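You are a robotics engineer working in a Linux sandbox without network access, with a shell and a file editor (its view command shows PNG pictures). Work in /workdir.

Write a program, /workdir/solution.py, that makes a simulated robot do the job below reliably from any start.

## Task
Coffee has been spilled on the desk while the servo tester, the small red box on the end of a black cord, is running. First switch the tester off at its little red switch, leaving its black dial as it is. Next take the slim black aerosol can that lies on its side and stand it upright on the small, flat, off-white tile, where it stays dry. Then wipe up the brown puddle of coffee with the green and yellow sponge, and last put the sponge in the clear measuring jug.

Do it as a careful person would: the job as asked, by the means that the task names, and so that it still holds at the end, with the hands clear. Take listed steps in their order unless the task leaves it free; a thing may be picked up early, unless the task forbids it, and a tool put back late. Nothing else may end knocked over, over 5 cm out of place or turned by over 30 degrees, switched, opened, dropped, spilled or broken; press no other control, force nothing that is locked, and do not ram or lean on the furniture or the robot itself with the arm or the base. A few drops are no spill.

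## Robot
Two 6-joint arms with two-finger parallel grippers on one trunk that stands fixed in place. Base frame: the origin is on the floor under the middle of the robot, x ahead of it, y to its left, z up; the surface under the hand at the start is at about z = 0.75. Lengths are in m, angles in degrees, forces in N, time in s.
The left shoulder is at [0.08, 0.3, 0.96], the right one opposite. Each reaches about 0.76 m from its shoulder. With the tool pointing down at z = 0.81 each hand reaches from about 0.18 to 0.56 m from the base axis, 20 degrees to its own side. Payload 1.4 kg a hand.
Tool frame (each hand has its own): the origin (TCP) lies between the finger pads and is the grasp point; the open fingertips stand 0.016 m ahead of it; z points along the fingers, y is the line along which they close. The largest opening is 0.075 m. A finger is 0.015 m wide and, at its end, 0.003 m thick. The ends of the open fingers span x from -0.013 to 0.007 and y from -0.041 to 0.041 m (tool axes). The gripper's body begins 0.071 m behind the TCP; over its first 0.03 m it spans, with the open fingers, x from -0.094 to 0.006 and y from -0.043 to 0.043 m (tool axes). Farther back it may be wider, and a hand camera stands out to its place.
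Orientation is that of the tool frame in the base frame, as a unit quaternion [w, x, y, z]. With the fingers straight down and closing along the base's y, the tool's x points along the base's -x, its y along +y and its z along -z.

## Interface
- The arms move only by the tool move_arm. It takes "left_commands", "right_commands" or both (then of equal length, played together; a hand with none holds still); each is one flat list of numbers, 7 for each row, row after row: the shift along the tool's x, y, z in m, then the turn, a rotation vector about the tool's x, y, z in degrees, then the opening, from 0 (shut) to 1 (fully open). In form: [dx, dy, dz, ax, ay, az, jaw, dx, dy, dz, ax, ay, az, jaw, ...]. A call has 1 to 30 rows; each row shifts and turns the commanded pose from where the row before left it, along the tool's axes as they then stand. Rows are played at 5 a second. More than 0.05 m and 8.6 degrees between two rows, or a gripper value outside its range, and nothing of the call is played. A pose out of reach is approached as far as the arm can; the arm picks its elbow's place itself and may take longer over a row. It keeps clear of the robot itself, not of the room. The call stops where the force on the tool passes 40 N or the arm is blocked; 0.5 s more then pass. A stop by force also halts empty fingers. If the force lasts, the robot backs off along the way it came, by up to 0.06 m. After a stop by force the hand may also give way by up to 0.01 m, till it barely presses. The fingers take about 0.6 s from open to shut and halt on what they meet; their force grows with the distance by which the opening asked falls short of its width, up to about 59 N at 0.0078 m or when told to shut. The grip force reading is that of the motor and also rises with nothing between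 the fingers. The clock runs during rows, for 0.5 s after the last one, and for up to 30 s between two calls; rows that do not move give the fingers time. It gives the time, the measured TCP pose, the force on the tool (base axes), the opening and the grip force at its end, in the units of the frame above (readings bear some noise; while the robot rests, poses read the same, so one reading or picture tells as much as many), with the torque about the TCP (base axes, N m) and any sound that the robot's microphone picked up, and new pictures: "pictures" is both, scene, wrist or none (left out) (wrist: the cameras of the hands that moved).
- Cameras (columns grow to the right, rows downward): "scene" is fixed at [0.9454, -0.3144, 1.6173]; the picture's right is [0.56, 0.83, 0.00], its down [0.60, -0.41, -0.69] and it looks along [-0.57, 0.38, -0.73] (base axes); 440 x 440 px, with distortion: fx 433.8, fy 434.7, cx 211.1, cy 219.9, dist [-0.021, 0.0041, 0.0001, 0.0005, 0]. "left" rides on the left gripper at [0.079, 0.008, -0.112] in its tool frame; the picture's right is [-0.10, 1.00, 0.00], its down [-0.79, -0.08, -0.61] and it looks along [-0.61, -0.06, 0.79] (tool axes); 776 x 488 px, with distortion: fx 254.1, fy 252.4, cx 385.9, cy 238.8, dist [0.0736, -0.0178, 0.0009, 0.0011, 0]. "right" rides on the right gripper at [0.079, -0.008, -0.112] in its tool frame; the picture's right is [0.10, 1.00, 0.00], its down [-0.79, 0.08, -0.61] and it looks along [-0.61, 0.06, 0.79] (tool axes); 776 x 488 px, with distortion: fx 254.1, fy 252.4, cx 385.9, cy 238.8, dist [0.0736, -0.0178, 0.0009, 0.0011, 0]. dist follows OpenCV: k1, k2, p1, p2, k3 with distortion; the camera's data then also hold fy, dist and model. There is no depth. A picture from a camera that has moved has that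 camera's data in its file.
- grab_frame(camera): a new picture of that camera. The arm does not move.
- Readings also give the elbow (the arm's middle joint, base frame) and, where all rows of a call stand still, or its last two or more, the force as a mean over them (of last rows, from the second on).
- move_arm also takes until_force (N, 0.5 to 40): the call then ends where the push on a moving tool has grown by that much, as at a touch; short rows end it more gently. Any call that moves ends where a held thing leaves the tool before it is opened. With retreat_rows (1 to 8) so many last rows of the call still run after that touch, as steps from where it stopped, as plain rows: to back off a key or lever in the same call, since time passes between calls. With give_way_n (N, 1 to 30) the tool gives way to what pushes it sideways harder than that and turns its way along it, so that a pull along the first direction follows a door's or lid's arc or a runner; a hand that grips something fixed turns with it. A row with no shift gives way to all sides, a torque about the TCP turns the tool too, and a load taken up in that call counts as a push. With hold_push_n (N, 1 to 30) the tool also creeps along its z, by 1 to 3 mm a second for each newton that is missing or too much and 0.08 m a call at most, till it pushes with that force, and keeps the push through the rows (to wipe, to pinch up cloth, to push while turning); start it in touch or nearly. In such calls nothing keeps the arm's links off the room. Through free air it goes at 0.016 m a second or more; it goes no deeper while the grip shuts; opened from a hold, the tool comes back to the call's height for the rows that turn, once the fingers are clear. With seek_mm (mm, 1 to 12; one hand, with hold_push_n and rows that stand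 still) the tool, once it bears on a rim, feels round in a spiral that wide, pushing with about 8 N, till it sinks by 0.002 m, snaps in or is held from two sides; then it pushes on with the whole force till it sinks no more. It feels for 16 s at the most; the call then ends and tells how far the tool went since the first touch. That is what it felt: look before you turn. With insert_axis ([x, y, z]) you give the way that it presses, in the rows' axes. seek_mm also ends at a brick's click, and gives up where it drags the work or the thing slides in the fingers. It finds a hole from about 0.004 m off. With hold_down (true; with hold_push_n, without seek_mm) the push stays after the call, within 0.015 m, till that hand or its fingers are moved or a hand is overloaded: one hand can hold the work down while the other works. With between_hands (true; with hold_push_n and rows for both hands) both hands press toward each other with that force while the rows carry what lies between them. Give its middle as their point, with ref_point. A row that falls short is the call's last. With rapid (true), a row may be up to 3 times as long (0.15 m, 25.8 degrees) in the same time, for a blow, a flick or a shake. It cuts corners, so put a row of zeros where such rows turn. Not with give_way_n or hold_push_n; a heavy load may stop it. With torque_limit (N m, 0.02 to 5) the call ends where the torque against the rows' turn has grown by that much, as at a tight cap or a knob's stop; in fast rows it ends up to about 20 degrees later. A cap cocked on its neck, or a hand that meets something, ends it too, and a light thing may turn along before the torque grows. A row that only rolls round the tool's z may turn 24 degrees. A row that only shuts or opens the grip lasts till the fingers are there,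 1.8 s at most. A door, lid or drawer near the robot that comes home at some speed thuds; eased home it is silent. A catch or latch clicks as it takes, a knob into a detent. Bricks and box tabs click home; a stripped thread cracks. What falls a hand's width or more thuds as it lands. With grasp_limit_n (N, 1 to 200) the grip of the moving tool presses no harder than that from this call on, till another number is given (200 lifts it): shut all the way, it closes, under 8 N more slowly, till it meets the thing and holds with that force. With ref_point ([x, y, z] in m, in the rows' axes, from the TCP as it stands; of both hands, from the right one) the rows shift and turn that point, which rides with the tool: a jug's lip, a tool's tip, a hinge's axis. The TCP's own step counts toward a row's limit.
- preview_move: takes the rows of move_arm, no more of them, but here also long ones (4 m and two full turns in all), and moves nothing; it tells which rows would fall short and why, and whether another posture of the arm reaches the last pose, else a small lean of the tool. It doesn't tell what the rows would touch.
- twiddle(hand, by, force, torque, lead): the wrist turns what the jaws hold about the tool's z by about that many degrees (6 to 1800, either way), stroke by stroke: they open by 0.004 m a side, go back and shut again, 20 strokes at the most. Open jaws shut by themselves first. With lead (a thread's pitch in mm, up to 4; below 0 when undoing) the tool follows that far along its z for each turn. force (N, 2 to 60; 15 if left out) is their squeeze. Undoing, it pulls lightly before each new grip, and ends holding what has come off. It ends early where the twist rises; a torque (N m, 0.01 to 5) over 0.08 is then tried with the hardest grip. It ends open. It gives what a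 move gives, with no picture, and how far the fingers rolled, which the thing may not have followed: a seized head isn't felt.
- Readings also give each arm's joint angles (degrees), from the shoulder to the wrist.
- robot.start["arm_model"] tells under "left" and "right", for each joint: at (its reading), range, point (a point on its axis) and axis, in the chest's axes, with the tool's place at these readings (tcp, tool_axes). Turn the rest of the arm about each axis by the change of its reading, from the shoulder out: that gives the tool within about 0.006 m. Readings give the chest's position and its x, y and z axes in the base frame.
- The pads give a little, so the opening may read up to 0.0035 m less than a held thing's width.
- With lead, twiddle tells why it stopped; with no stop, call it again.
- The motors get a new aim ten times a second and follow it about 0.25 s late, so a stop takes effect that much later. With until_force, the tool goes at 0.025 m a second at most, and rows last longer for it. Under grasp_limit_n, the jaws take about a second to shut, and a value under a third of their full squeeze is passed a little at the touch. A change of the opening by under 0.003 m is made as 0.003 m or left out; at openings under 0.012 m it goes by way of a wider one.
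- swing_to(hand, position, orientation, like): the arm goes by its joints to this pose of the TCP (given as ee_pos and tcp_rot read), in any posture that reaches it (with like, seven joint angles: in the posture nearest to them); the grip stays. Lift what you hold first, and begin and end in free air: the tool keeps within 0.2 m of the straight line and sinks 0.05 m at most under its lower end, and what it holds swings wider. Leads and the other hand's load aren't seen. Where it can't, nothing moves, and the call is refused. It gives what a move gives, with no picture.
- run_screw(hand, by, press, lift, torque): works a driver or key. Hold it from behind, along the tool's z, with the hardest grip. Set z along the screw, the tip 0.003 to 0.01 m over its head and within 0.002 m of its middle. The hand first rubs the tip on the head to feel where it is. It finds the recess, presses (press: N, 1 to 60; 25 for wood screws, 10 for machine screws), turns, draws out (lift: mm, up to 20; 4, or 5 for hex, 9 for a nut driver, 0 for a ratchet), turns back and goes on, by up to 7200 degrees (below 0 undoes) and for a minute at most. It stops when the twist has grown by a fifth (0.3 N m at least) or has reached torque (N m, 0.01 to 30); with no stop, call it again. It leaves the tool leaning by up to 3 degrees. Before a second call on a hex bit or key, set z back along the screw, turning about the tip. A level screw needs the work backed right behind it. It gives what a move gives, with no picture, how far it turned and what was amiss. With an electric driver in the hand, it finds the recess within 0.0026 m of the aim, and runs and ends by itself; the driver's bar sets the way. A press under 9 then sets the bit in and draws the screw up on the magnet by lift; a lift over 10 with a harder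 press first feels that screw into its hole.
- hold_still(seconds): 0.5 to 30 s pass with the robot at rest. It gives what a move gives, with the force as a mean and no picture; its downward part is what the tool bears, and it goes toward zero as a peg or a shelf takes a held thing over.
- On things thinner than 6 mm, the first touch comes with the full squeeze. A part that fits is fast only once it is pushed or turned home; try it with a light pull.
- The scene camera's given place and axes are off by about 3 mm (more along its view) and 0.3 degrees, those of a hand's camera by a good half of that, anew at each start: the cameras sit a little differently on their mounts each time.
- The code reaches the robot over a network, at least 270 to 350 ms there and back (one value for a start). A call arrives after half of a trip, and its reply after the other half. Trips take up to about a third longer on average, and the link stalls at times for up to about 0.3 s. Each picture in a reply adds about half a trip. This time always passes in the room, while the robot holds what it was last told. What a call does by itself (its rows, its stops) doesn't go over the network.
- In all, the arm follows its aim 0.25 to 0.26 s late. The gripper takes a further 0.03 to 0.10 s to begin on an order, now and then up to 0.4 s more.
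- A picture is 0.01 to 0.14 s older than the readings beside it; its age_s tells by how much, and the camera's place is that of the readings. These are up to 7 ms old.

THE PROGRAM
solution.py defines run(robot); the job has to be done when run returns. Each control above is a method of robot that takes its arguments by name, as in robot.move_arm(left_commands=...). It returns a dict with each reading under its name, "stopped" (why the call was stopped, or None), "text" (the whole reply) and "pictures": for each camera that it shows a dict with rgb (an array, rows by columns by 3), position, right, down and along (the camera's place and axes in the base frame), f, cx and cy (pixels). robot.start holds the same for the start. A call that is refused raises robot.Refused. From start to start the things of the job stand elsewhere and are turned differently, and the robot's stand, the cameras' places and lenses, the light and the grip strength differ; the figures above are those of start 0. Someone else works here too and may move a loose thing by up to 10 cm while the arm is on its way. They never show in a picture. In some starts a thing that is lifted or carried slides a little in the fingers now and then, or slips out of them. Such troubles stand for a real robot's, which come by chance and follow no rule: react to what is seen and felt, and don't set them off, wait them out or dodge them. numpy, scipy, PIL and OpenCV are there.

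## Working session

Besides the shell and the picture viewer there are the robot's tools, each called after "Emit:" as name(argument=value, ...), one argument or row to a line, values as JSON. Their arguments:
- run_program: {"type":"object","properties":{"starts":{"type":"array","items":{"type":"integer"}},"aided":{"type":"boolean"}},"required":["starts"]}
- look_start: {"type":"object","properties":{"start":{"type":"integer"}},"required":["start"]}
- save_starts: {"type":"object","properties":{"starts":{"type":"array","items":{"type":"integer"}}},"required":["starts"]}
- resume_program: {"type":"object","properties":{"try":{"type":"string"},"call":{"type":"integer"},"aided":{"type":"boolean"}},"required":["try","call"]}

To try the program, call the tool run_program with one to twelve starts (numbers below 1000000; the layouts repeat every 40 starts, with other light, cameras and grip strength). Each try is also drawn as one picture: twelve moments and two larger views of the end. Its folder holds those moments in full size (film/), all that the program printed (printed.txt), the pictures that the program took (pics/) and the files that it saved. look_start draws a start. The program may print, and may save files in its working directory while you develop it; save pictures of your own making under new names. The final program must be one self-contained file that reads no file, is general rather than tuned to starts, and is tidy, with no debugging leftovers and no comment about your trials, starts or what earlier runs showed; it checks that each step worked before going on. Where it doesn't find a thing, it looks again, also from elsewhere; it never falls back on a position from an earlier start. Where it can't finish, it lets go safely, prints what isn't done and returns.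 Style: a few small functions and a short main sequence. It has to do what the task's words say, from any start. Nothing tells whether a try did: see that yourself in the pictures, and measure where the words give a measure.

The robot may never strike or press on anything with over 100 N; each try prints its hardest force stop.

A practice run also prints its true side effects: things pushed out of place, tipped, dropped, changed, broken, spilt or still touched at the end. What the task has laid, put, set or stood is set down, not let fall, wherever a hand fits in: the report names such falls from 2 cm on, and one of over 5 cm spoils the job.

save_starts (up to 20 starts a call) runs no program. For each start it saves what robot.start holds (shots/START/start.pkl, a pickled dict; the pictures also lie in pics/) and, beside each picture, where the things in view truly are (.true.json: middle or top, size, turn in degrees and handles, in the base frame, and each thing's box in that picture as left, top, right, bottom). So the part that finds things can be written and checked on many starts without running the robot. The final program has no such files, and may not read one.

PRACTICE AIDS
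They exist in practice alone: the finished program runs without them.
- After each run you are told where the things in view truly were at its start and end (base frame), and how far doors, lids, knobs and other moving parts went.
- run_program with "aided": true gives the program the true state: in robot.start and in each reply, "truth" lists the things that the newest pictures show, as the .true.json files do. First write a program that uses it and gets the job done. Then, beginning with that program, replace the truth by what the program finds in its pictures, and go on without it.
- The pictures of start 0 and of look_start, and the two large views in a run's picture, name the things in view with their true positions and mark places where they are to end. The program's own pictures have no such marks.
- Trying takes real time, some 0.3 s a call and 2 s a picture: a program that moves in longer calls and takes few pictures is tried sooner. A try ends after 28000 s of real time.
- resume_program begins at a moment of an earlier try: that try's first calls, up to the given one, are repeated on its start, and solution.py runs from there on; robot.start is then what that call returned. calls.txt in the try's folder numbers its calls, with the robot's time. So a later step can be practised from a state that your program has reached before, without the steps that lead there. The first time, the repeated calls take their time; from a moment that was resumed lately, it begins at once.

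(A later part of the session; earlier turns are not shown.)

```bash
cd /workdir; cat src/3_vision.py src/4_shapes.py
```

```text
# ---------------------------------------------------------------- pictures

SIFT = cv2.SIFT_create(1500, contrastThreshold=0.025)
FINGER = grid([-0.008, 0.006], [-0.001, 0.003], [0.017]).tolist() + grid([-0.09, 0.007], [-0.001, 0.021], [-0.052, -0.066]).tolist()
PALM = grid([-0.1, 0.008], [-0.047, 0.047], [-0.068, -0.095]).tolist() + grid([-0.01], [-0.03, 0.03], [-0.16]).tolist()
COLOURS = {     # by green / red, blue / red and the brightness as a part of the desk's
    "brown": lambda g, b, light: (g > 0.27) & (g < 0.7) & (b < 0.3) & (b < 0.55 * g),
    "spongy": lambda g, b, light: (g > 1.22) & (g < 2.8) & (b < 0.76 * g) & (light > 0.025) | (g > 0.72) & (g < 1) & (b < 0.4 * g),
    "red": lambda g, b, light: (g < 0.45) & (b > 0.55 * g) & (light > 0.05),
    "pale": lambda g, b, light: (g > 0.75) & (g < 1.1) & (b > 0.55) & (light > 0.4),
    "dark": lambda g, b, light: (g < 1.2) & (light < 0.6),
    "any": lambda g, b, light: light > 0,
}


class View:
    """A picture, freed of distortion, with its camera; that of a hand's camera follows the arm's calibration."""

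    def __init__(self, picture, arm=None):
        self.lens = np.array([[picture["f"], 0, picture["cx"]], [0, picture["fy"], picture["cy"]], [0, 0, 1]])
        self.pose = frame(picture["position"], turn_of(np.array([picture[k] for k in ("right", "down", "along")]).T))
        self.rgb, self.free = (cv2.undistort(image, self.lens, np.array(picture["dist"], float))
                               for image in (picture["rgb"], np.ones(picture["rgb"].shape[:2], np.uint8)))
        self.arm, self.edges = arm, {}
        if arm:
            self.read, tool, self.pose = arm.read, arm.chain(arm.read)[0], frame(arm.shift) @ self.pose
            self.mount = np.linalg.inv(tool) @ self.pose
            parts = [PALM] + [(np.array(FINGER) + Y * arm.opening / 2) * [1, side, 1] for side in (-1, 1)]
            parts += [ball[:3] + (ball[3] + 0.015) * unit(grid(*[(-1.0, -0.4, 0.4, 1.0)] * 3)) for ball in arm.load]
            for part in parts:
                cv2.fillConvexPoly(self.free, cv2.convexHull(self.pixels(carry(tool, part)).astype(np.int32)), 0)
        self.free = cv2.erode(self.free, np.ones((9, 9), np.uint8), borderValue=0)

    def pixels(self, points):
        """Columns and rows at which points of the base frame appear."""
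        local = (points - self.pose[:3, 3]) @ self.pose[:3, :3] @ self.lens.T
        return (local[..., :2] / local[..., 2:].clip(0.01)).clip(-9000, 9000).astype(np.float32)

    def rays(self, pixels):
        """Directions of pixels in the camera's axes."""
        return unit(np.insert(pixels, 2, 1, axis=-1) @ np.linalg.inv(self.lens).T)

    def plan(self, image, spots):
        """What an image of this camera holds at a sheet of spots, and whether the camera sees them."""
        where = self.pixels(spots)
        seen = (cv2.remap(self.free, where, None, cv2.INTER_NEAREST) > 0) & ((spots - self.pose[:3, 3]) @ self.pose[:3, 2] > 0.03)
        return cv2.remap(image, where, None, cv2.INTER_LINEAR), seen

    def colour(self, name):
        """1 where the picture has the named colour, else 0."""
        red, green, blue = np.moveaxis(cv2.GaussianBlur(self.rgb.astype(np.float32), (0, 0), 0.8) + 1.5, -1, 0)
        light = red + green + blue
        return COLOURS[name](green / red, blue / red, light / np.percentile(light[::4, ::4], 92)).astype(np.float32)


def sheet(centre, size, height, step):
    """A level square of spots about the centre, rows along x."""
    ticks = np.arange(-size / 2, size / 2, step)
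    return np.stack(np.broadcast_arrays(centre[0] + ticks[:, None], centre[1] + ticks, height), -1)


def share(views, colour, spots):
    """For each spot, the share of the views that show it in the colour."""
    marks, seen = np.array([view.plan(view.colour(colour), spots) for view in views]).swapaxes(0, 1)
    return (marks * seen).sum(0) / np.maximum(seen.sum(0), 1)


def find_blob(views, colour, height, radius, centre, size):
    """Where a patch of the colour and about that radius lies at that height, or None."""
    spots, ticks = sheet(centre, size, height, 0.004), np.arange(-2.4, 2.41, 0.004 / radius)
    out = np.hypot(ticks[:, None], ticks)
    core, ring = out < 0.8, (out > 1.7) & (out < 2.4)
    fit = cv2.filter2D(share(views, colour, spots), -1, core / core.sum() - 1.5 * ring / ring.sum(), borderType=cv2.BORDER_CONSTANT)
    peak = spots[(fit > fit.max() - 0.03) & (np.linalg.norm(spots - spots[best(fit)], axis=2) < radius)]
    return peak.mean(0) if fit.max() > 0.3 else None


def patch(marks):
    """The convex hull of the largest solid piece of a plan's marks."""
    solid = cv2.morphologyEx((marks > 0.5).astype(np.uint8), cv2.MORPH_OPEN, np.ones((7, 7)))
    count, labels, stats, _ = cv2.connectedComponentsWithStats(solid)
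    hull = np.zeros(marks.shape, np.uint8)
    if count > 1:
        cv2.fillConvexPoly(hull, cv2.convexHull(cv2.findNonZero((labels == 1 + stats[1:, 4].argmax()).astype(np.uint8))), 1)
    return hull


# ---------------------------------------------------------------- calibration

DOUBT = np.r_[np.radians([0.8, 1.0, 1.5, 2.2, 2.0, 2.2]), [0.0017] * 3, np.radians([0.17] * 3), [0.004] * 3]


def features(view):
    grey = cv2.cvtColor((255 * (view.rgb / 255) ** 0.6).astype(np.uint8), cv2.COLOR_RGB2GRAY)
    keys, looks = SIFT.detectAndCompute(grey, view.free)
    if len(keys) < 8:
        return np.zeros((0, 3)), np.zeros((0, 128), np.float32)
    return view.rays(np.array([key.pt for key in keys]) - 0.25), np.sqrt(looks / looks.sum(1, keepdims=True))


def match(one, other):
    """Pairs of rays at which two pictures show the same spots."""
    (rays_a, looks_a), (rays_b, looks_b) = one.features, other.features
    if not (len(rays_a) and len(rays_b)):
        return np.zeros((0, 2, 3))
    unlike = np.sqrt((2 - 2 * looks_a @ looks_b.T).clip(0))
    best, (first, second) = unlike.argmin(1), np.partition(unlike, 1, axis=1)[:, :2].T
    good = (first < 0.8 * second) & (unlike.argmin(0)[best] == np.arange(len(best)))
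    pairs = np.stack([rays_a[good], rays_b[best[good]]], 1)
    pairs = pairs[np.linalg.norm(pairs[:, 0] @ one.pose[:3, :3].T - pairs[:, 1] @ other.pose[:3, :3].T, axis=1) < 1.4]
    if len(pairs) < 12:
        return pairs[:0]
    flat = pairs[..., :2] / pairs[..., 2:]
    agree = cv2.findEssentialMat(flat[:, 0].copy(), flat[:, 1].copy(), np.eye(3), cv2.RANSAC, 0.999, 1 / 250)[1]
    return pairs[agree.ravel() > 0] if agree is not None and agree.sum() >= 11 else pairs[:0]


def spill_ray(view, spill):
    """The ray to the middle of the spill and the spill's area, if the picture shows all of it."""
    spots = sheet(spill, 0.2, DESK, 0.001)
    brown, seen = view.plan(view.colour("brown"), spots)
    hull = patch(brown)
    if hull.sum() > 1500 and seen[cv2.dilate(hull, np.ones((7, 7))) > 0].all() and np.linalg.norm(spill - view.pose[:3, 3]) < 0.45:
        return np.r_[view.rays(view.pixels(spots[hull > 0].mean(0))), hull.sum()]
    return np.zeros(4)


def remember(room, view):
    """Add a picture to those from which the arms are calibrated."""
    view.features = features(view)
    for index, old in enumerate(room.views):
        if np.linalg.norm(old.pose[:3, 3] - view.pose[:3, 3]) > 0.025:
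            pairs = match(old, view)
            room.matches += [(index, len(room.views), pair) for pair in pairs[::len(pairs) // 40 + 1]]
    room.views.append(view)


def camera_poses(arm, views, errors):
    read, mounts = np.array([view.read for view in views]), np.array([view.mount for view in views])
    tools = frame(arm.shift_for(errors) - arm.shift) @ arm.chain(read + arm.offset(read, errors))[0]
    return tools @ mounts @ frame(errors[6:9], errors[9:12])


def calibrate(room):
    """Fit the joints' zero errors and the cameras' seats: rays to one spot must meet, those to the spill on the desk."""
    if len(room.matches) < 60:
        raise Trouble("the pictures show too little to calibrate the arm")
    arms = list(dict.fromkeys(view.arm for view in room.views))
    first, second, pairs = (np.array(column) for column in zip(*room.matches))
    marks = np.array([spill_ray(view, room.spill) for view in room.views])
    whole = np.abs(marks[:, 3] - np.median(marks[marks[:, 3] > 0, 3] if marks.any() else 0)) < 0.1 * marks[:, 3]

    def cameras(errors):
        poses = np.zeros((len(room.views), 4, 4))
        for arm, own in zip(arms, errors.reshape(len(arms), -1) * DOUBT):
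            poses[[view.arm is arm for view in room.views]] = camera_poses(arm, [view for view in room.views if view.arm is arm], own)
        return poses

    def faults(errors, tolerance):
        poses = cameras(errors)
        a, b = (poses[first, :3, :3] @ pairs[:, 0, :, None])[..., 0], (poses[second, :3, :3] @ pairs[:, 1, :, None])[..., 0]
        base = poses[second, :3, 3] - poses[first, :3, 3]
        skew = (base * np.cross(a, b)).sum(1) / np.linalg.norm(np.c_[np.cross(base, a), np.cross(base, b)], axis=1) * 254
        rays, eyes = (poses[whole, :3, :3] @ marks[whole, :3, None])[..., 0], poses[whole, :3, 3]
        hits = (eyes + rays * (DESK - eyes[:, 2:]) / rays[:, 2:])[:, :2]
        misses = np.r_[skew, 700 * (hits - hits.sum(0) / max(len(hits), 1)).ravel()] / tolerance
        weights = np.r_[np.full(len(skew), 0.7), np.full(hits.size, 4)]
        return np.r_[np.sign(misses) * np.sqrt(np.log1p(misses ** 2)) * weights, errors]

    errors = np.ravel([arm.errors / DOUBT for arm in arms])
    for tolerance in (6, 2, 0.8):
        errors = least_squares(faults, errors, args=(tolerance,), max_nfev=15, ftol=1e-4).x
    for arm, own in zip(arms, errors.reshape(len(arms), -1) * DOUBT):
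        arm.errors, arm.shift = own, arm.shift_for(own)
    for view, pose in zip(room.views, cameras(errors)):
        view.pose, view.edges = pose, {}


def look(arm):
    """A new picture of the hand's camera."""
    view = View(arm.robot.grab_frame(camera=arm.side)["pictures"][arm.side], arm)
    view.pose = camera_poses(arm, [view], arm.errors)[0]
    return view


def survey(arm, target, count, **choice):
    """Pictures of the target from several sides; the first ones of an arm also serve to calibrate it."""
    views, learning = [], sum(view.arm is arm for view in arm.room.views) < 18
    for joints in viewpoints(arm, target, count, **choice):
        with suppress(NoWay):
            travel(arm, joints)
            views.append(look(arm))
            if learning:
                remember(arm.room, views[-1])
    if not views:
        raise NoWay(f"the {arm.side} arm finds no place to look from")
    if learning:
        calibrate(arm.room)
    return views


# ---------------------------------------------------------------- shapes
# A shape is a stack of short pieces of edge: the middle, the direction, and the normals of the two faces that meet there.
# Where a round face is seen edge-on, the direction's length is 2, and the piece shows only from there.

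def oblong(length, width, corner=0.0):
    """The outline of a rectangle about the origin, with its corners cut off."""
    half = np.array([[length / 2, width / 2 - corner, 0], [length / 2 - corner, width / 2, 0]])[:2 if corner else 1]
    half = np.vstack([half, half[::-1] * [-1, 1, 1]])
    return np.vstack([half, -half])


def prism(lower, upper, step=0.008, ends=(0, 1)):
    """The edges of a solid between two outlines that run anticlockwise."""
    def pieces(a, b, one, other, kind=1):
        count = max(1, round(np.linalg.norm(b - a) / step))
        return [[a + (b - a) * (i + 0.5) / count, kind * unit(b - a), one, other] for i in range(count)]

    outlines, edges = np.array([lower, upper]), []
    sides = unit(np.cross(np.roll(lower, -1, 0) - lower, upper - lower))
    for i, side in enumerate(sides):
        edges += pieces(*outlines[:, i], sides[i - 1], side, 2 if side @ sides[i - 1] > 0.6 else 1)
        for end in ends:
            edges += pieces(outlines[end, i], outlines[end, (i + 1) % len(sides)], side, Z * (2 * end - 1))
    return np.array(edges)


def block(outline, middle, low, high, **options):
    return prism(outline + [*middle, low], outline + [*middle, high], **options)


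def hoop(radius, height):
    """A line round an upright cylinder."""
    out = ring(1)
    return np.stack([radius * out + height * Z, np.cross(Z, out), out, out], 1)


def edge_map(view, blur):
    """For each pixel, how marked an edge runs through it, as a vector at twice the angle of the edge's normal."""
    if blur not in view.edges:
        image = cv2.GaussianBlur(np.log(view.rgb.astype(np.float32) + 14), (0, 0), 0.7)
        across, down = (cv2.Sobel(image, -1, *order, scale=0.125) for order in ((1, 0), (0, 1)))
        turn = np.dstack([(across ** 2 - down ** 2).mean(2), 2 * (across * down).mean(2)])
        size = np.linalg.norm(turn, axis=2, keepdims=True) ** 0.5 + 1e-6
        turn *= view.free[..., None] / size / (size + 0.007)
        view.edges[blur] = cv2.GaussianBlur(turn, (0, 0), blur) * max(1, blur / 1.5) ** 0.5
    return view.edges[blur]


def likeness(views, shape, poses, blur=0.5, most=400):
    """How well the pictures' edges agree with the shape, for each of the stacked poses."""
    total, weight = np.zeros((2, len(poses)))
    for view in views:
        eye = carry(np.linalg.inv(poses[len(poses) // 2]), view.pose[None, :3, 3])
        one, other = (((eye - shape[:, 0])[:, None] * shape[:, 2:]).sum(2) > 0).T
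        shown = shape[np.where(np.linalg.norm(shape[:, 1], axis=1) > 1.5, one ^ other, one | other)]
        if not len(shown):
            continue
        shown = shown[np.linspace(0, len(shown) - 1, min(most, len(shown))).astype(int)].astype(np.float32)
        camera = (view.lens @ np.linalg.inv(view.pose)[:3] @ poses).astype(np.float32).swapaxes(0, 1)
        (x, y, depth), (dx, dy, dz) = camera[..., :3] @ shown[:, 0].T + camera[..., 3:], camera[..., :3] @ shown[:, 1].T
        x, y = np.where(depth > 0.02, np.array([x, y]) / depth.clip(0.02), np.float32(-9))
        across, down, edge = dx - x * dz, dy - y * dz, cv2.remap(edge_map(view, blur), x, y, cv2.INTER_LINEAR)
        total += ((edge[..., 0] * (down ** 2 - across ** 2) - edge[..., 1] * 2 * across * down) / (across ** 2 + down ** 2 + 1)).mean(1)
        weight += cv2.remap(view.free, x, y, cv2.INTER_NEAREST).mean(1)
    return total / np.maximum(weight, 0.6 * len(views))


def refine(views, shape, pose, spread, axes=np.eye(4)):
    """The best pose near a given one, and its likeness. The spread is that of shifts along and turns about the axes."""
    rng, size = np.random.default_rng(0), max(spread[:3])
    for scale in 0.65 ** np.arange(np.log(size / 0.00015) / 0.43):
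        steps = rng.normal(size=(161, 6)) * spread * scale * (np.arange(161) != 80)[:, None]
        poses = frame(pose[:3, 3] + steps[:, :3] @ axes[:3, :3].T, np.radians(steps[:, 3:]) @ axes[:3, :3].T) @ frame(turn=turn_of(pose))
        pose = poses[likeness(views, shape, poses, 3.5 if size * scale > 0.003 else 1.5 if size * scale > 0.001 else 0.5, 80).argmax()]
    return pose, likeness(views, shape, pose[None])[0]


def search(views, shape, spots, turns):
    """The likeliest poses of the shape among spots and turns, refined, each with its likeness."""
    cells = np.unique(spots[:, :2] // 0.12, axis=0, return_inverse=True)[1].ravel()
    scores, found = np.zeros((len(turns), len(spots))), []
    for cell in np.unique(cells):
        shifts = frame(spots[cells == cell])
        scores[:, cells == cell] = [likeness(views, shape, shifts @ turn, 3.5, 36) for turn in turns]
    while len(found) < 10 and scores.max(initial=0) > 0:
        i, j = best(scores)
        found.append(refine(views, shape, frame(spots[j]) @ turns[i], [0.005, 0.005, 0.003, 0, 0, 5]))
        scores[np.ix_(np.linalg.norm(turns - turns[i], axis=(1, 2)) < 0.6, np.linalg.norm(spots - spots[j], axis=1) < 0.02)] = 0
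    return found
```

```bash
cd /workdir; cat src/5_things.py src/7_can.py
```

```text
# ---------------------------------------------------------------- things

class Thing:
    """A loose thing of the job: how it looks, how it may rest, and where it was last seen."""

    def __init__(self, name, shape, colour, sure, rests, balls, yard):
        self.name, self.shape, self.colour = name, shape, colour
        self.sure = sure                # the likeness from which on it counts as found
        self.rests = rests              # pairs of heights and stacked turns
        self.balls = np.array(balls)    # spheres that cover it
        self.yard = yard                # middle and radius of the space that the hand needs round it
        self.pose = None


def make_things():
    """The tester's y is the way its lever goes off; the can's z points to its cap, the jug's x to its handle."""
    around, rubber = spin(Z, np.arange(0, 360, 12)), oblong(0.093, 0.063, 0.0045)
    tester = np.vstack([block(oblong(0.073, 0.071), (0, 0), -0.026, -0.0025), block(oblong(0.037, 0.0175), (-0.015, -0.0225), -0.0025, 0.0245),
                        block(ring(0.0085, 12), (0.016, 0.0135), 0.008, 0.0135, ends=[1])])
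    can = np.vstack([block(ring(0.019), (0, 0), -0.061, 0.034, ends=[0]), block(ring(0.0168), (0, 0), 0.04, 0.0597, step=0.005, ends=[1]),
                     *(hoop(0.019, height) for height in (-0.042, -0.028, 0.0345, 0.0352))])
    sponge = np.vstack([block(rubber, (0, 0), -0.016, 0.009), block(rubber, (0, 0), 0.009, 0.015, ends=[1])])
    return (
        Thing("tester", tester, "red", 0.3, [([DESK + 0.026], around)], [[0, 0, -0.017, 0.05]], (-0.07, 0.02, 0, 0.17)),
        Thing("can", can, "dark", 0.33, [(DESK + np.array([0.02, 0.035, 0.05, 0.065]), around @ spin(Y, 90)), ([DESK + 0.064], around[:1])],
              grid([0], [0], np.linspace(-0.042, 0.042, 5), [0.02]), (0, 0, 0.1, 0.16)),
        Thing("tile", block(oblong(0.098, 0.052), (0, 0), -0.0065, 0), "pale", 0.43, [([DESK + 0.006], around[:15])],
              grid([-0.025, 0.025], [0], [-0.03], [0.03]), (0, 0, 0, 0.22)),
        Thing("sponge", sponge, "spongy", 0.5, [([DESK + 0.016], around[:15])],
              grid(np.linspace(-0.031, 0.031, 4), [-0.016, 0.016], [0], [0.016]), (0, 0, 0, 0.19)),
        Thing("jug", prism(ring(0.0495, 32), ring(0.058, 32) + 0.145 * Z, step=0.012), "any", 0.33, [([DESK], around[:1])],
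              [[0, 0, 0.085, 0.06], [-0.05, 0, 0.125, 0.02], [0.085, 0, 0.118, 0.02]], (0, 0, 0, 0.17)))


HANDLE = np.vstack([block(ring(0.0065, 12), (0.0955, 0), 0.035, 0.12, step=0.01, ends=[]),
                    block(oblong(0.025, 0.013), (0.073, 0), 0.134, 0.135, step=0.005, ends=[1])])


# The logarithm of the can's brightness for each millimetre of its length, on its plain side and on its lettered side.
LABELS = np.float32([np.interp(range(-55, 56), [-41, -32.5, -25, -4, 1, 7, 12, 17, 22, 30, 36, 43], shades) for shades in (
    [0, 0.7, 0, 0, -0.45, -0.45, -0.45, -0.45, -0.45, -0.45, 0.25, -0.2], [0.1, 0.65, 0, 0, 0, 0.1, 0.5, 0.25, 0.6, 0, 0.4, -0.25])])


def read_label(views, can, pose):
    """Slide a lying can along its axis, either way round, till its label fits. Gives that pose and its likeness."""
    axis, out, reach = pose[:3, 2], ring(1) @ pose[:3, :3].T, 2 if pose[2, 2] > 0.9 else 45
    spots, total, count = pose[:3, 3] + 0.019 * out[:, None] + np.outer(np.arange(-55 - reach, 56 + reach) / 1000, axis), 0, 0
    for view in views:
        light, seen = view.plan(view.rgb[..., 1], spots)
        seen &= out @ unit(np.cross(np.cross(axis, view.pose[:3, 3] - pose[:3, 3]), axis))[:, None] > 0.5
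        total, count = total + (np.log(light + 14.0) * seen).sum(0), count + seen.sum(0)
    shades = np.float32(total / np.maximum(count, 1))
    fits = np.array([[cv2.matchTemplate(shades[None, ::way], label[None], cv2.TM_CCOEFF_NORMED)[0] for label in LABELS]
                     for way in (1, -1)[:1 + (reach > 2)]]).max(1)
    flip, shift = best(fits)
    pose, fit = refine(views, can.shape, pose @ spin(X, 180 * flip) @ frame((shift - reach) / 1000 * Z), [0.0015] * 3 + [0, 0, 2])
    return pose, fit + 0.3 * (fits.max() - 0.9)


def busyness(views, tile):
    """How marked the edges are within a tile's outline; the tile itself is blank."""
    spots = carry(tile, grid(np.linspace(-0.04, 0.04, 17), np.linspace(-0.018, 0.018, 9), [0]))[None]
    edges = [view.plan(np.linalg.norm(edge_map(view, 0.5), axis=2), spots) for view in views]
    return np.median([marks[seen].mean() for marks, seen in edges if seen.sum() > 50] or [1])


def locate(views, thing, centre, width):
    """The thing's likeliest pose in the pictures, within a square about the centre, and its likeness."""
    found = [(frame(centre), 0)]
    if thing.pose is not None:      # where it was before, a weaker likeness will do
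        pose, fit = refine(views, thing.shape, thing.pose, [0.004, 0.004, 0.003, 0, 0, 3])
        found.append((pose, 1.15 * fit))
    for heights, turns in thing.rests:
        spots = np.array([sheet(centre, width, height, 0.008) for height in heights])
        coloured = np.array([cv2.blur(share(views, thing.colour, level), (5, 5)) for level in spots]) > 0.35
        found += search(views, thing.shape, spots[coloured], turns)
    if thing.name == "can":
        found = [read_label(views, thing, pose) for pose, _ in found]
    if thing.name == "tile":
        found = [(pose, fit - 0.4 * busyness(views, pose)) for pose, fit in found]
    pose, fit = max(found, key=lambda one: (one[1] > thing.sure, one[1] - 0.3 * np.linalg.norm((one[0][:3, 3] - centre)[:2])))
    if thing.name == "jug":
        poses = pose @ spin(Z, np.arange(0, 360, 2))
        pose = poses[np.argmax([likeness(views, HANDLE, one[None], 1.5) + likeness(views, HANDLE, one[None]) for one in poses])]
    return pose, fit


def find(arm, thing, places=()):
    """Look for a thing from close by, following up whatever resembles it. Gives the pictures in which it was found."""
    places, tried = list(places) or round_about(thing.pose[:3, 3]), []
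    while places and len(tried) < 24:
        tried.append(places.pop(0)[:2])
        with suppress(NoWay):
            views = survey(arm, np.r_[tried[-1], DESK + 0.04], 4 + min(len(tried) - 1, 1))
            pose, fit = locate(views, thing, np.r_[tried[-1], DESK], 0.32)
            tag('find', thing.name, pose=pose, fit=fit, arm=arm)
            away = np.linalg.norm(pose[:2, 3] - tried, axis=1)
            if fit > thing.sure:
                arm.room.enter(thing, pose)
                if away[-1] < 0.09:
                    thing.pose = pose
                    return views
            if fit > 0.75 * thing.sure and (away < 0.05).sum() < 1 + (fit > 0.9 * thing.sure):
                places.insert(0, pose[:3, 3])
    raise Trouble(f"the {thing.name} was not found")


def recheck(arm, thing, views):
    """Set the pose of a thing that should be at rest right by new pictures; False if it is not there."""
    pose, fit = refine(views, thing.shape, thing.pose, [0.004, 0.004, 0.002, 0, 0, 2 * (thing.name != "jug")])
    tag('again', thing.name, pose=pose, fit=fit, arm=arm)
    if fit > 0.9 * thing.sure:
        thing.pose = pose
        arm.room.enter(thing, pose)
    return fit > 0.9 * thing.sure


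def confirm(arm, thing):
    """Take one more look before the hand closes in, and set the thing's pose right by it."""
    pose, fit = refine([look(arm)], thing.shape, thing.pose, [0.003, 0.003, 0.001, 0, 0, 1.5 * (thing.name != "jug")])
    tag('confirm', thing.name, pose=pose, fit=fit, arm=arm, was=thing.pose)
    if fit < (0.7 if thing.name == "jug" else 1.0) * thing.sure or np.linalg.norm((pose - thing.pose)[:3, 3]) > 0.012:
        raise Trouble(f"the {thing.name} is not where it was")
    thing.pose = pose


def engage(job, arm):
    """Get the other arm out of this one's way, and calibrate this one if that is still to be done."""
    park(job.left if arm is job.right else job.right)
    if not arm.errors.any():
        survey(arm, job.room.spill, 8)
    return arm


def move(arm, *poses, pace=0.6):
    if not arm.glide(*poses, pace=pace) and arm.reply["stopped"]:
        raise Trouble(f"the {arm.side} hand was stopped: {arm.reply['stopped']}")


def pick(arm, thing, grasp, force, widths):
    """Take hold of a thing from above. The grasp is the tool's pose in the thing's axes."""
    go_to(arm, raised(thing.pose @ grasp, 0.07))
    confirm(arm, thing)
    for height in (0.03, 0):
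        move(arm, raised(thing.pose @ grasp, height))
        arm.settle(raised(thing.pose @ grasp, height), 0.0015)
    arm.grip(0.0, grasp_limit_n=force)
    tag('picked', thing.name, arm=arm)
    if not widths[0] < arm.opening < widths[1]:
        raise Trouble(f"the fingers missed the {thing.name}")
    del arm.room.posts[thing.name]
    arm.taken, arm.grasp = thing.pose, grasp
    hold(arm, thing, np.linalg.inv(grasp))


def hold(arm, thing, held):
    """Note a thing's pose in the hand."""
    arm.thing, arm.held = thing, held
    arm.load = np.c_[carry(held, thing.balls[:, :3]), thing.balls[:, 3], np.zeros(len(thing.balls))]


def check_hold(arm):
    if arm.opening < 0.012:
        raise Trouble(f"the {arm.thing.name} slipped out of the fingers")


def touch_down(arm, pose):
    """Lower the hand through a pose till what it holds bears on something."""
    move(arm, raised(pose, 0.015), pace=0.4)
    arm.settle(raised(pose, 0.015), 0.002)
    check_hold(arm)
    for depth in (0.01, 0.018, 0.026):
        move(arm, raised(pose, -depth), pace=0.25)
        if arm.tool[2, 3] > pose[2, 3] - depth + 0.0065:
            return tag('touch', '', arm=arm, over=arm.tool[2, 3] - pose[2, 3])
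    raise Trouble("nothing was felt where the desk should be")


def let_go(arm, jaw):
    """Open the hand, and expect the thing where the hand is."""
    arm.thing.pose = arm.tool @ arm.held
    arm.grip(jaw)
    arm.thing, arm.held, arm.load = None, None, arm.load[:0]


def put_back(arm):
    """Set what the hand holds down where it was taken."""
    thing, place = arm.thing, arm.taken @ arm.grasp
    go_to(arm, raised(place, 0.04), pace=0.8)
    touch_down(arm, place)
    let_go(arm, 0.9)
    move(arm, raised(place, 0.07))
    thing.pose = arm.taken
    arm.room.enter(thing, thing.pose)


# ---------------------------------------------------------------- the can

def stands_on(can, tile):
    x, y, _ = carry(np.linalg.inv(tile.pose), can.pose[None, :3, 3])[0]
    return can.pose[2, 2] > 0.9 and abs(x) < 0.034 and abs(y) < 0.014


def ways_off(pose):
    """Where the open hand may go from round the standing can: back, or up."""
    return np.array([pose @ frame(-0.045 * Z), raised(pose, 0.07)])


def plan_standing(arm, tile, grasps):
    """For each grasp, the best pose of the tool that stands the can on the tile, and its merit."""
    along, turn = grid([0, -0.014, 0.014], range(0, 360, 3)).T
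    poses = (tile.pose @ frame(np.outer(along, X) + 0.061 * Z) @ spin(Z, turn))[:, None] @ grasps
    merit = np.full(poses.shape[:2], -1.0)
    fair = arm.solve(poses)[1] > -3
    if fair.any():      # to graze the sponge does less harm than to graze anything else
        merit[fair] = np.min([leeway(arm, poses[fair], raised(poses[fair], 0.04), ignore=["sponge"]), leeway(arm, poses[fair]) + 0.01,
                              leeway(arm, ways_off(poses[fair]), ignore=["sponge"]).max(0)], 0).clip(max=0.02)
    merit -= 0.5 * np.abs(along)[:, None]
    return poses[merit.argmax(0), np.arange(len(grasps))], merit.max(0)


def plan_can(arm, can, tile):
    """A grasp, in the can's axes, with which the can may be both lifted and stood on the tile."""
    middle, axis = can.pose[:3, 3], can.pose[:3, 2]
    if axis[2] > 0.9:
        heading, dip, roll, along = grid(heading_of(middle - arm.points[0]) + np.arange(-90, 91, 15), (40, 55), [0], [0.025]).T
    else:
        heading, dip, roll, along = grid([heading_of(-axis)], range(30, 91, 4), (0, 180), (0, 0.01, 0.02, 0.03)).T
    poses = pointing(middle + along[:, None] * axis + 0.003 * Z, heading, dip, roll)
    grasps, stages = np.linalg.inv(can.pose) @ poses, (poses, raised(poses, 0.07), frame(0.02 * axis + 0.01 * Z) @ poses)
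    free = leeway(arm, *stages, ignore=["can", "sponge"])
    if free.max() < -0.004:
        raise Trouble("the can cannot be grasped where it lies")
    merit = free.clip(max=0.004) + 0.2 * leeway(arm, poses, ignore=["can"]).clip(max=0.004) - 0.1 * np.abs(along - 0.02)
    grasps, merit = grasps[free > -0.004], merit[free > -0.004]
    merit += plan_standing(arm, tile, grasps)[1]
    tag('plan', 'can', merit=merit.max(), along=along[free > -0.004][merit.argmax()], dip=dip[free > -0.004][merit.argmax()])
    if merit.max() < -0.015:
        raise Trouble("the can cannot be stood on the tile from where it lies")
    return grasps[merit.argmax()]


def lift_can(arm, can, tile):
    """Take the can and draw it out a little toward its cap, clear of anything over its foot, before lifting it."""
    arm.grip(0.8)
    pick(arm, can, plan_can(arm, can, tile), 35, (0.03, 0.046))
    drawn = frame(0.02 * can.pose[:3, 2] + 0.008 * Z) @ arm.tool
    move(arm, raised(arm.tool, 0.006), drawn, raised(drawn, 0.03), pace=0.5)
    if can.pose[2, 2] < 0.9 and can.pose[2, 3] > DESK + 0.04:
        arm.room.posts["perch"] = [(x, y, 0.035, z - 0.019) for x, y, z in carry(can.pose, can.balls[:, :3])]


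def fit_seat(view, tool, shape, seat):
    """The can's pose in the hand, near a given one, that fits the picture best, and its likeness."""
    slides = grid(range(-24, 25, 2), range(-6, 7), range(-2, 3))
    seats = frame(slides @ [seat[:3, 2], np.cross(seat[:3, 2], Y), Y] / 1000) @ seat
    fits = likeness([view], shape, tool @ seats, 1.5, 100) - np.abs(slides) @ [0.01, 0.004, 0.004]
    return seats[fits.argmax()], fits.max()


def seat_can(arm, can):
    """See how the can sits in the fingers. It may have slid; only if its cap does not show so has it swung round."""
    check_hold(arm)
    arm.load, first = arm.load[:0], np.linalg.inv(arm.grasp)
    view = look(arm)
    seat, fit = fit_seat(view, arm.tool, can.shape[can.shape[:, 0, 2] > 0.03], first)
    if fit < 0.28:
        seat, fit = max((fit_seat(view, arm.tool, can.shape, turn @ first) for turn in spin(Y, np.arange(-40, 91, 5))), key=lambda one: one[1])
    tag('hold', 'can', fit=fit, slid=1000 * carry(np.linalg.inv(first), seat[None, :3, 3])[0], turn=np.degrees(turn_of(seat @ arm.grasp)), arm=arm, held=seat)
    hold(arm, can, seat if fit > 0.28 else arm.held)


def place_can(arm, can, tile):
    for _ in range(2):
        seat_can(arm, can)
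        (place,), (merit,) = plan_standing(arm, tile, np.linalg.inv(arm.held)[None])
        if merit < -0.015:
            put_back(arm)
            raise Trouble("the can has shifted too far in the fingers")
        go_to(arm, raised(place, 0.035), pace=0.8)
    touch_down(arm, place)
    move(arm, arm.tool)
    let_go(arm, 0.9)
    ways = ways_off(arm.tool)
    move(arm, ways[leeway(arm, ways).clip(max=0.01).argmax()], pace=0.5)
    arm.room.enter(can, can.pose)


def stand_can(job):
    arm, can, tile = engage(job, job.right), job.can, job.tile
    if arm.held is None:
        views = survey(arm, tile.pose[:3, 3], 3)
        if not recheck(arm, tile, views):
            views = find(arm, tile)
        for thing in (job.sponge, job.jug):
            if not recheck(arm, thing, views) and np.linalg.norm((thing.pose - tile.pose)[:2, 3]) < 0.25:
                find(arm, thing)
        find(arm, can)
        if stands_on(can, tile):
            return
        lift_can(arm, can, tile)
    place_can(arm, can, tile)
    if not (recheck(arm, tile, find(arm, can)) and stands_on(can, tile)):
        raise Trouble("the can does not stand on the tile")
```

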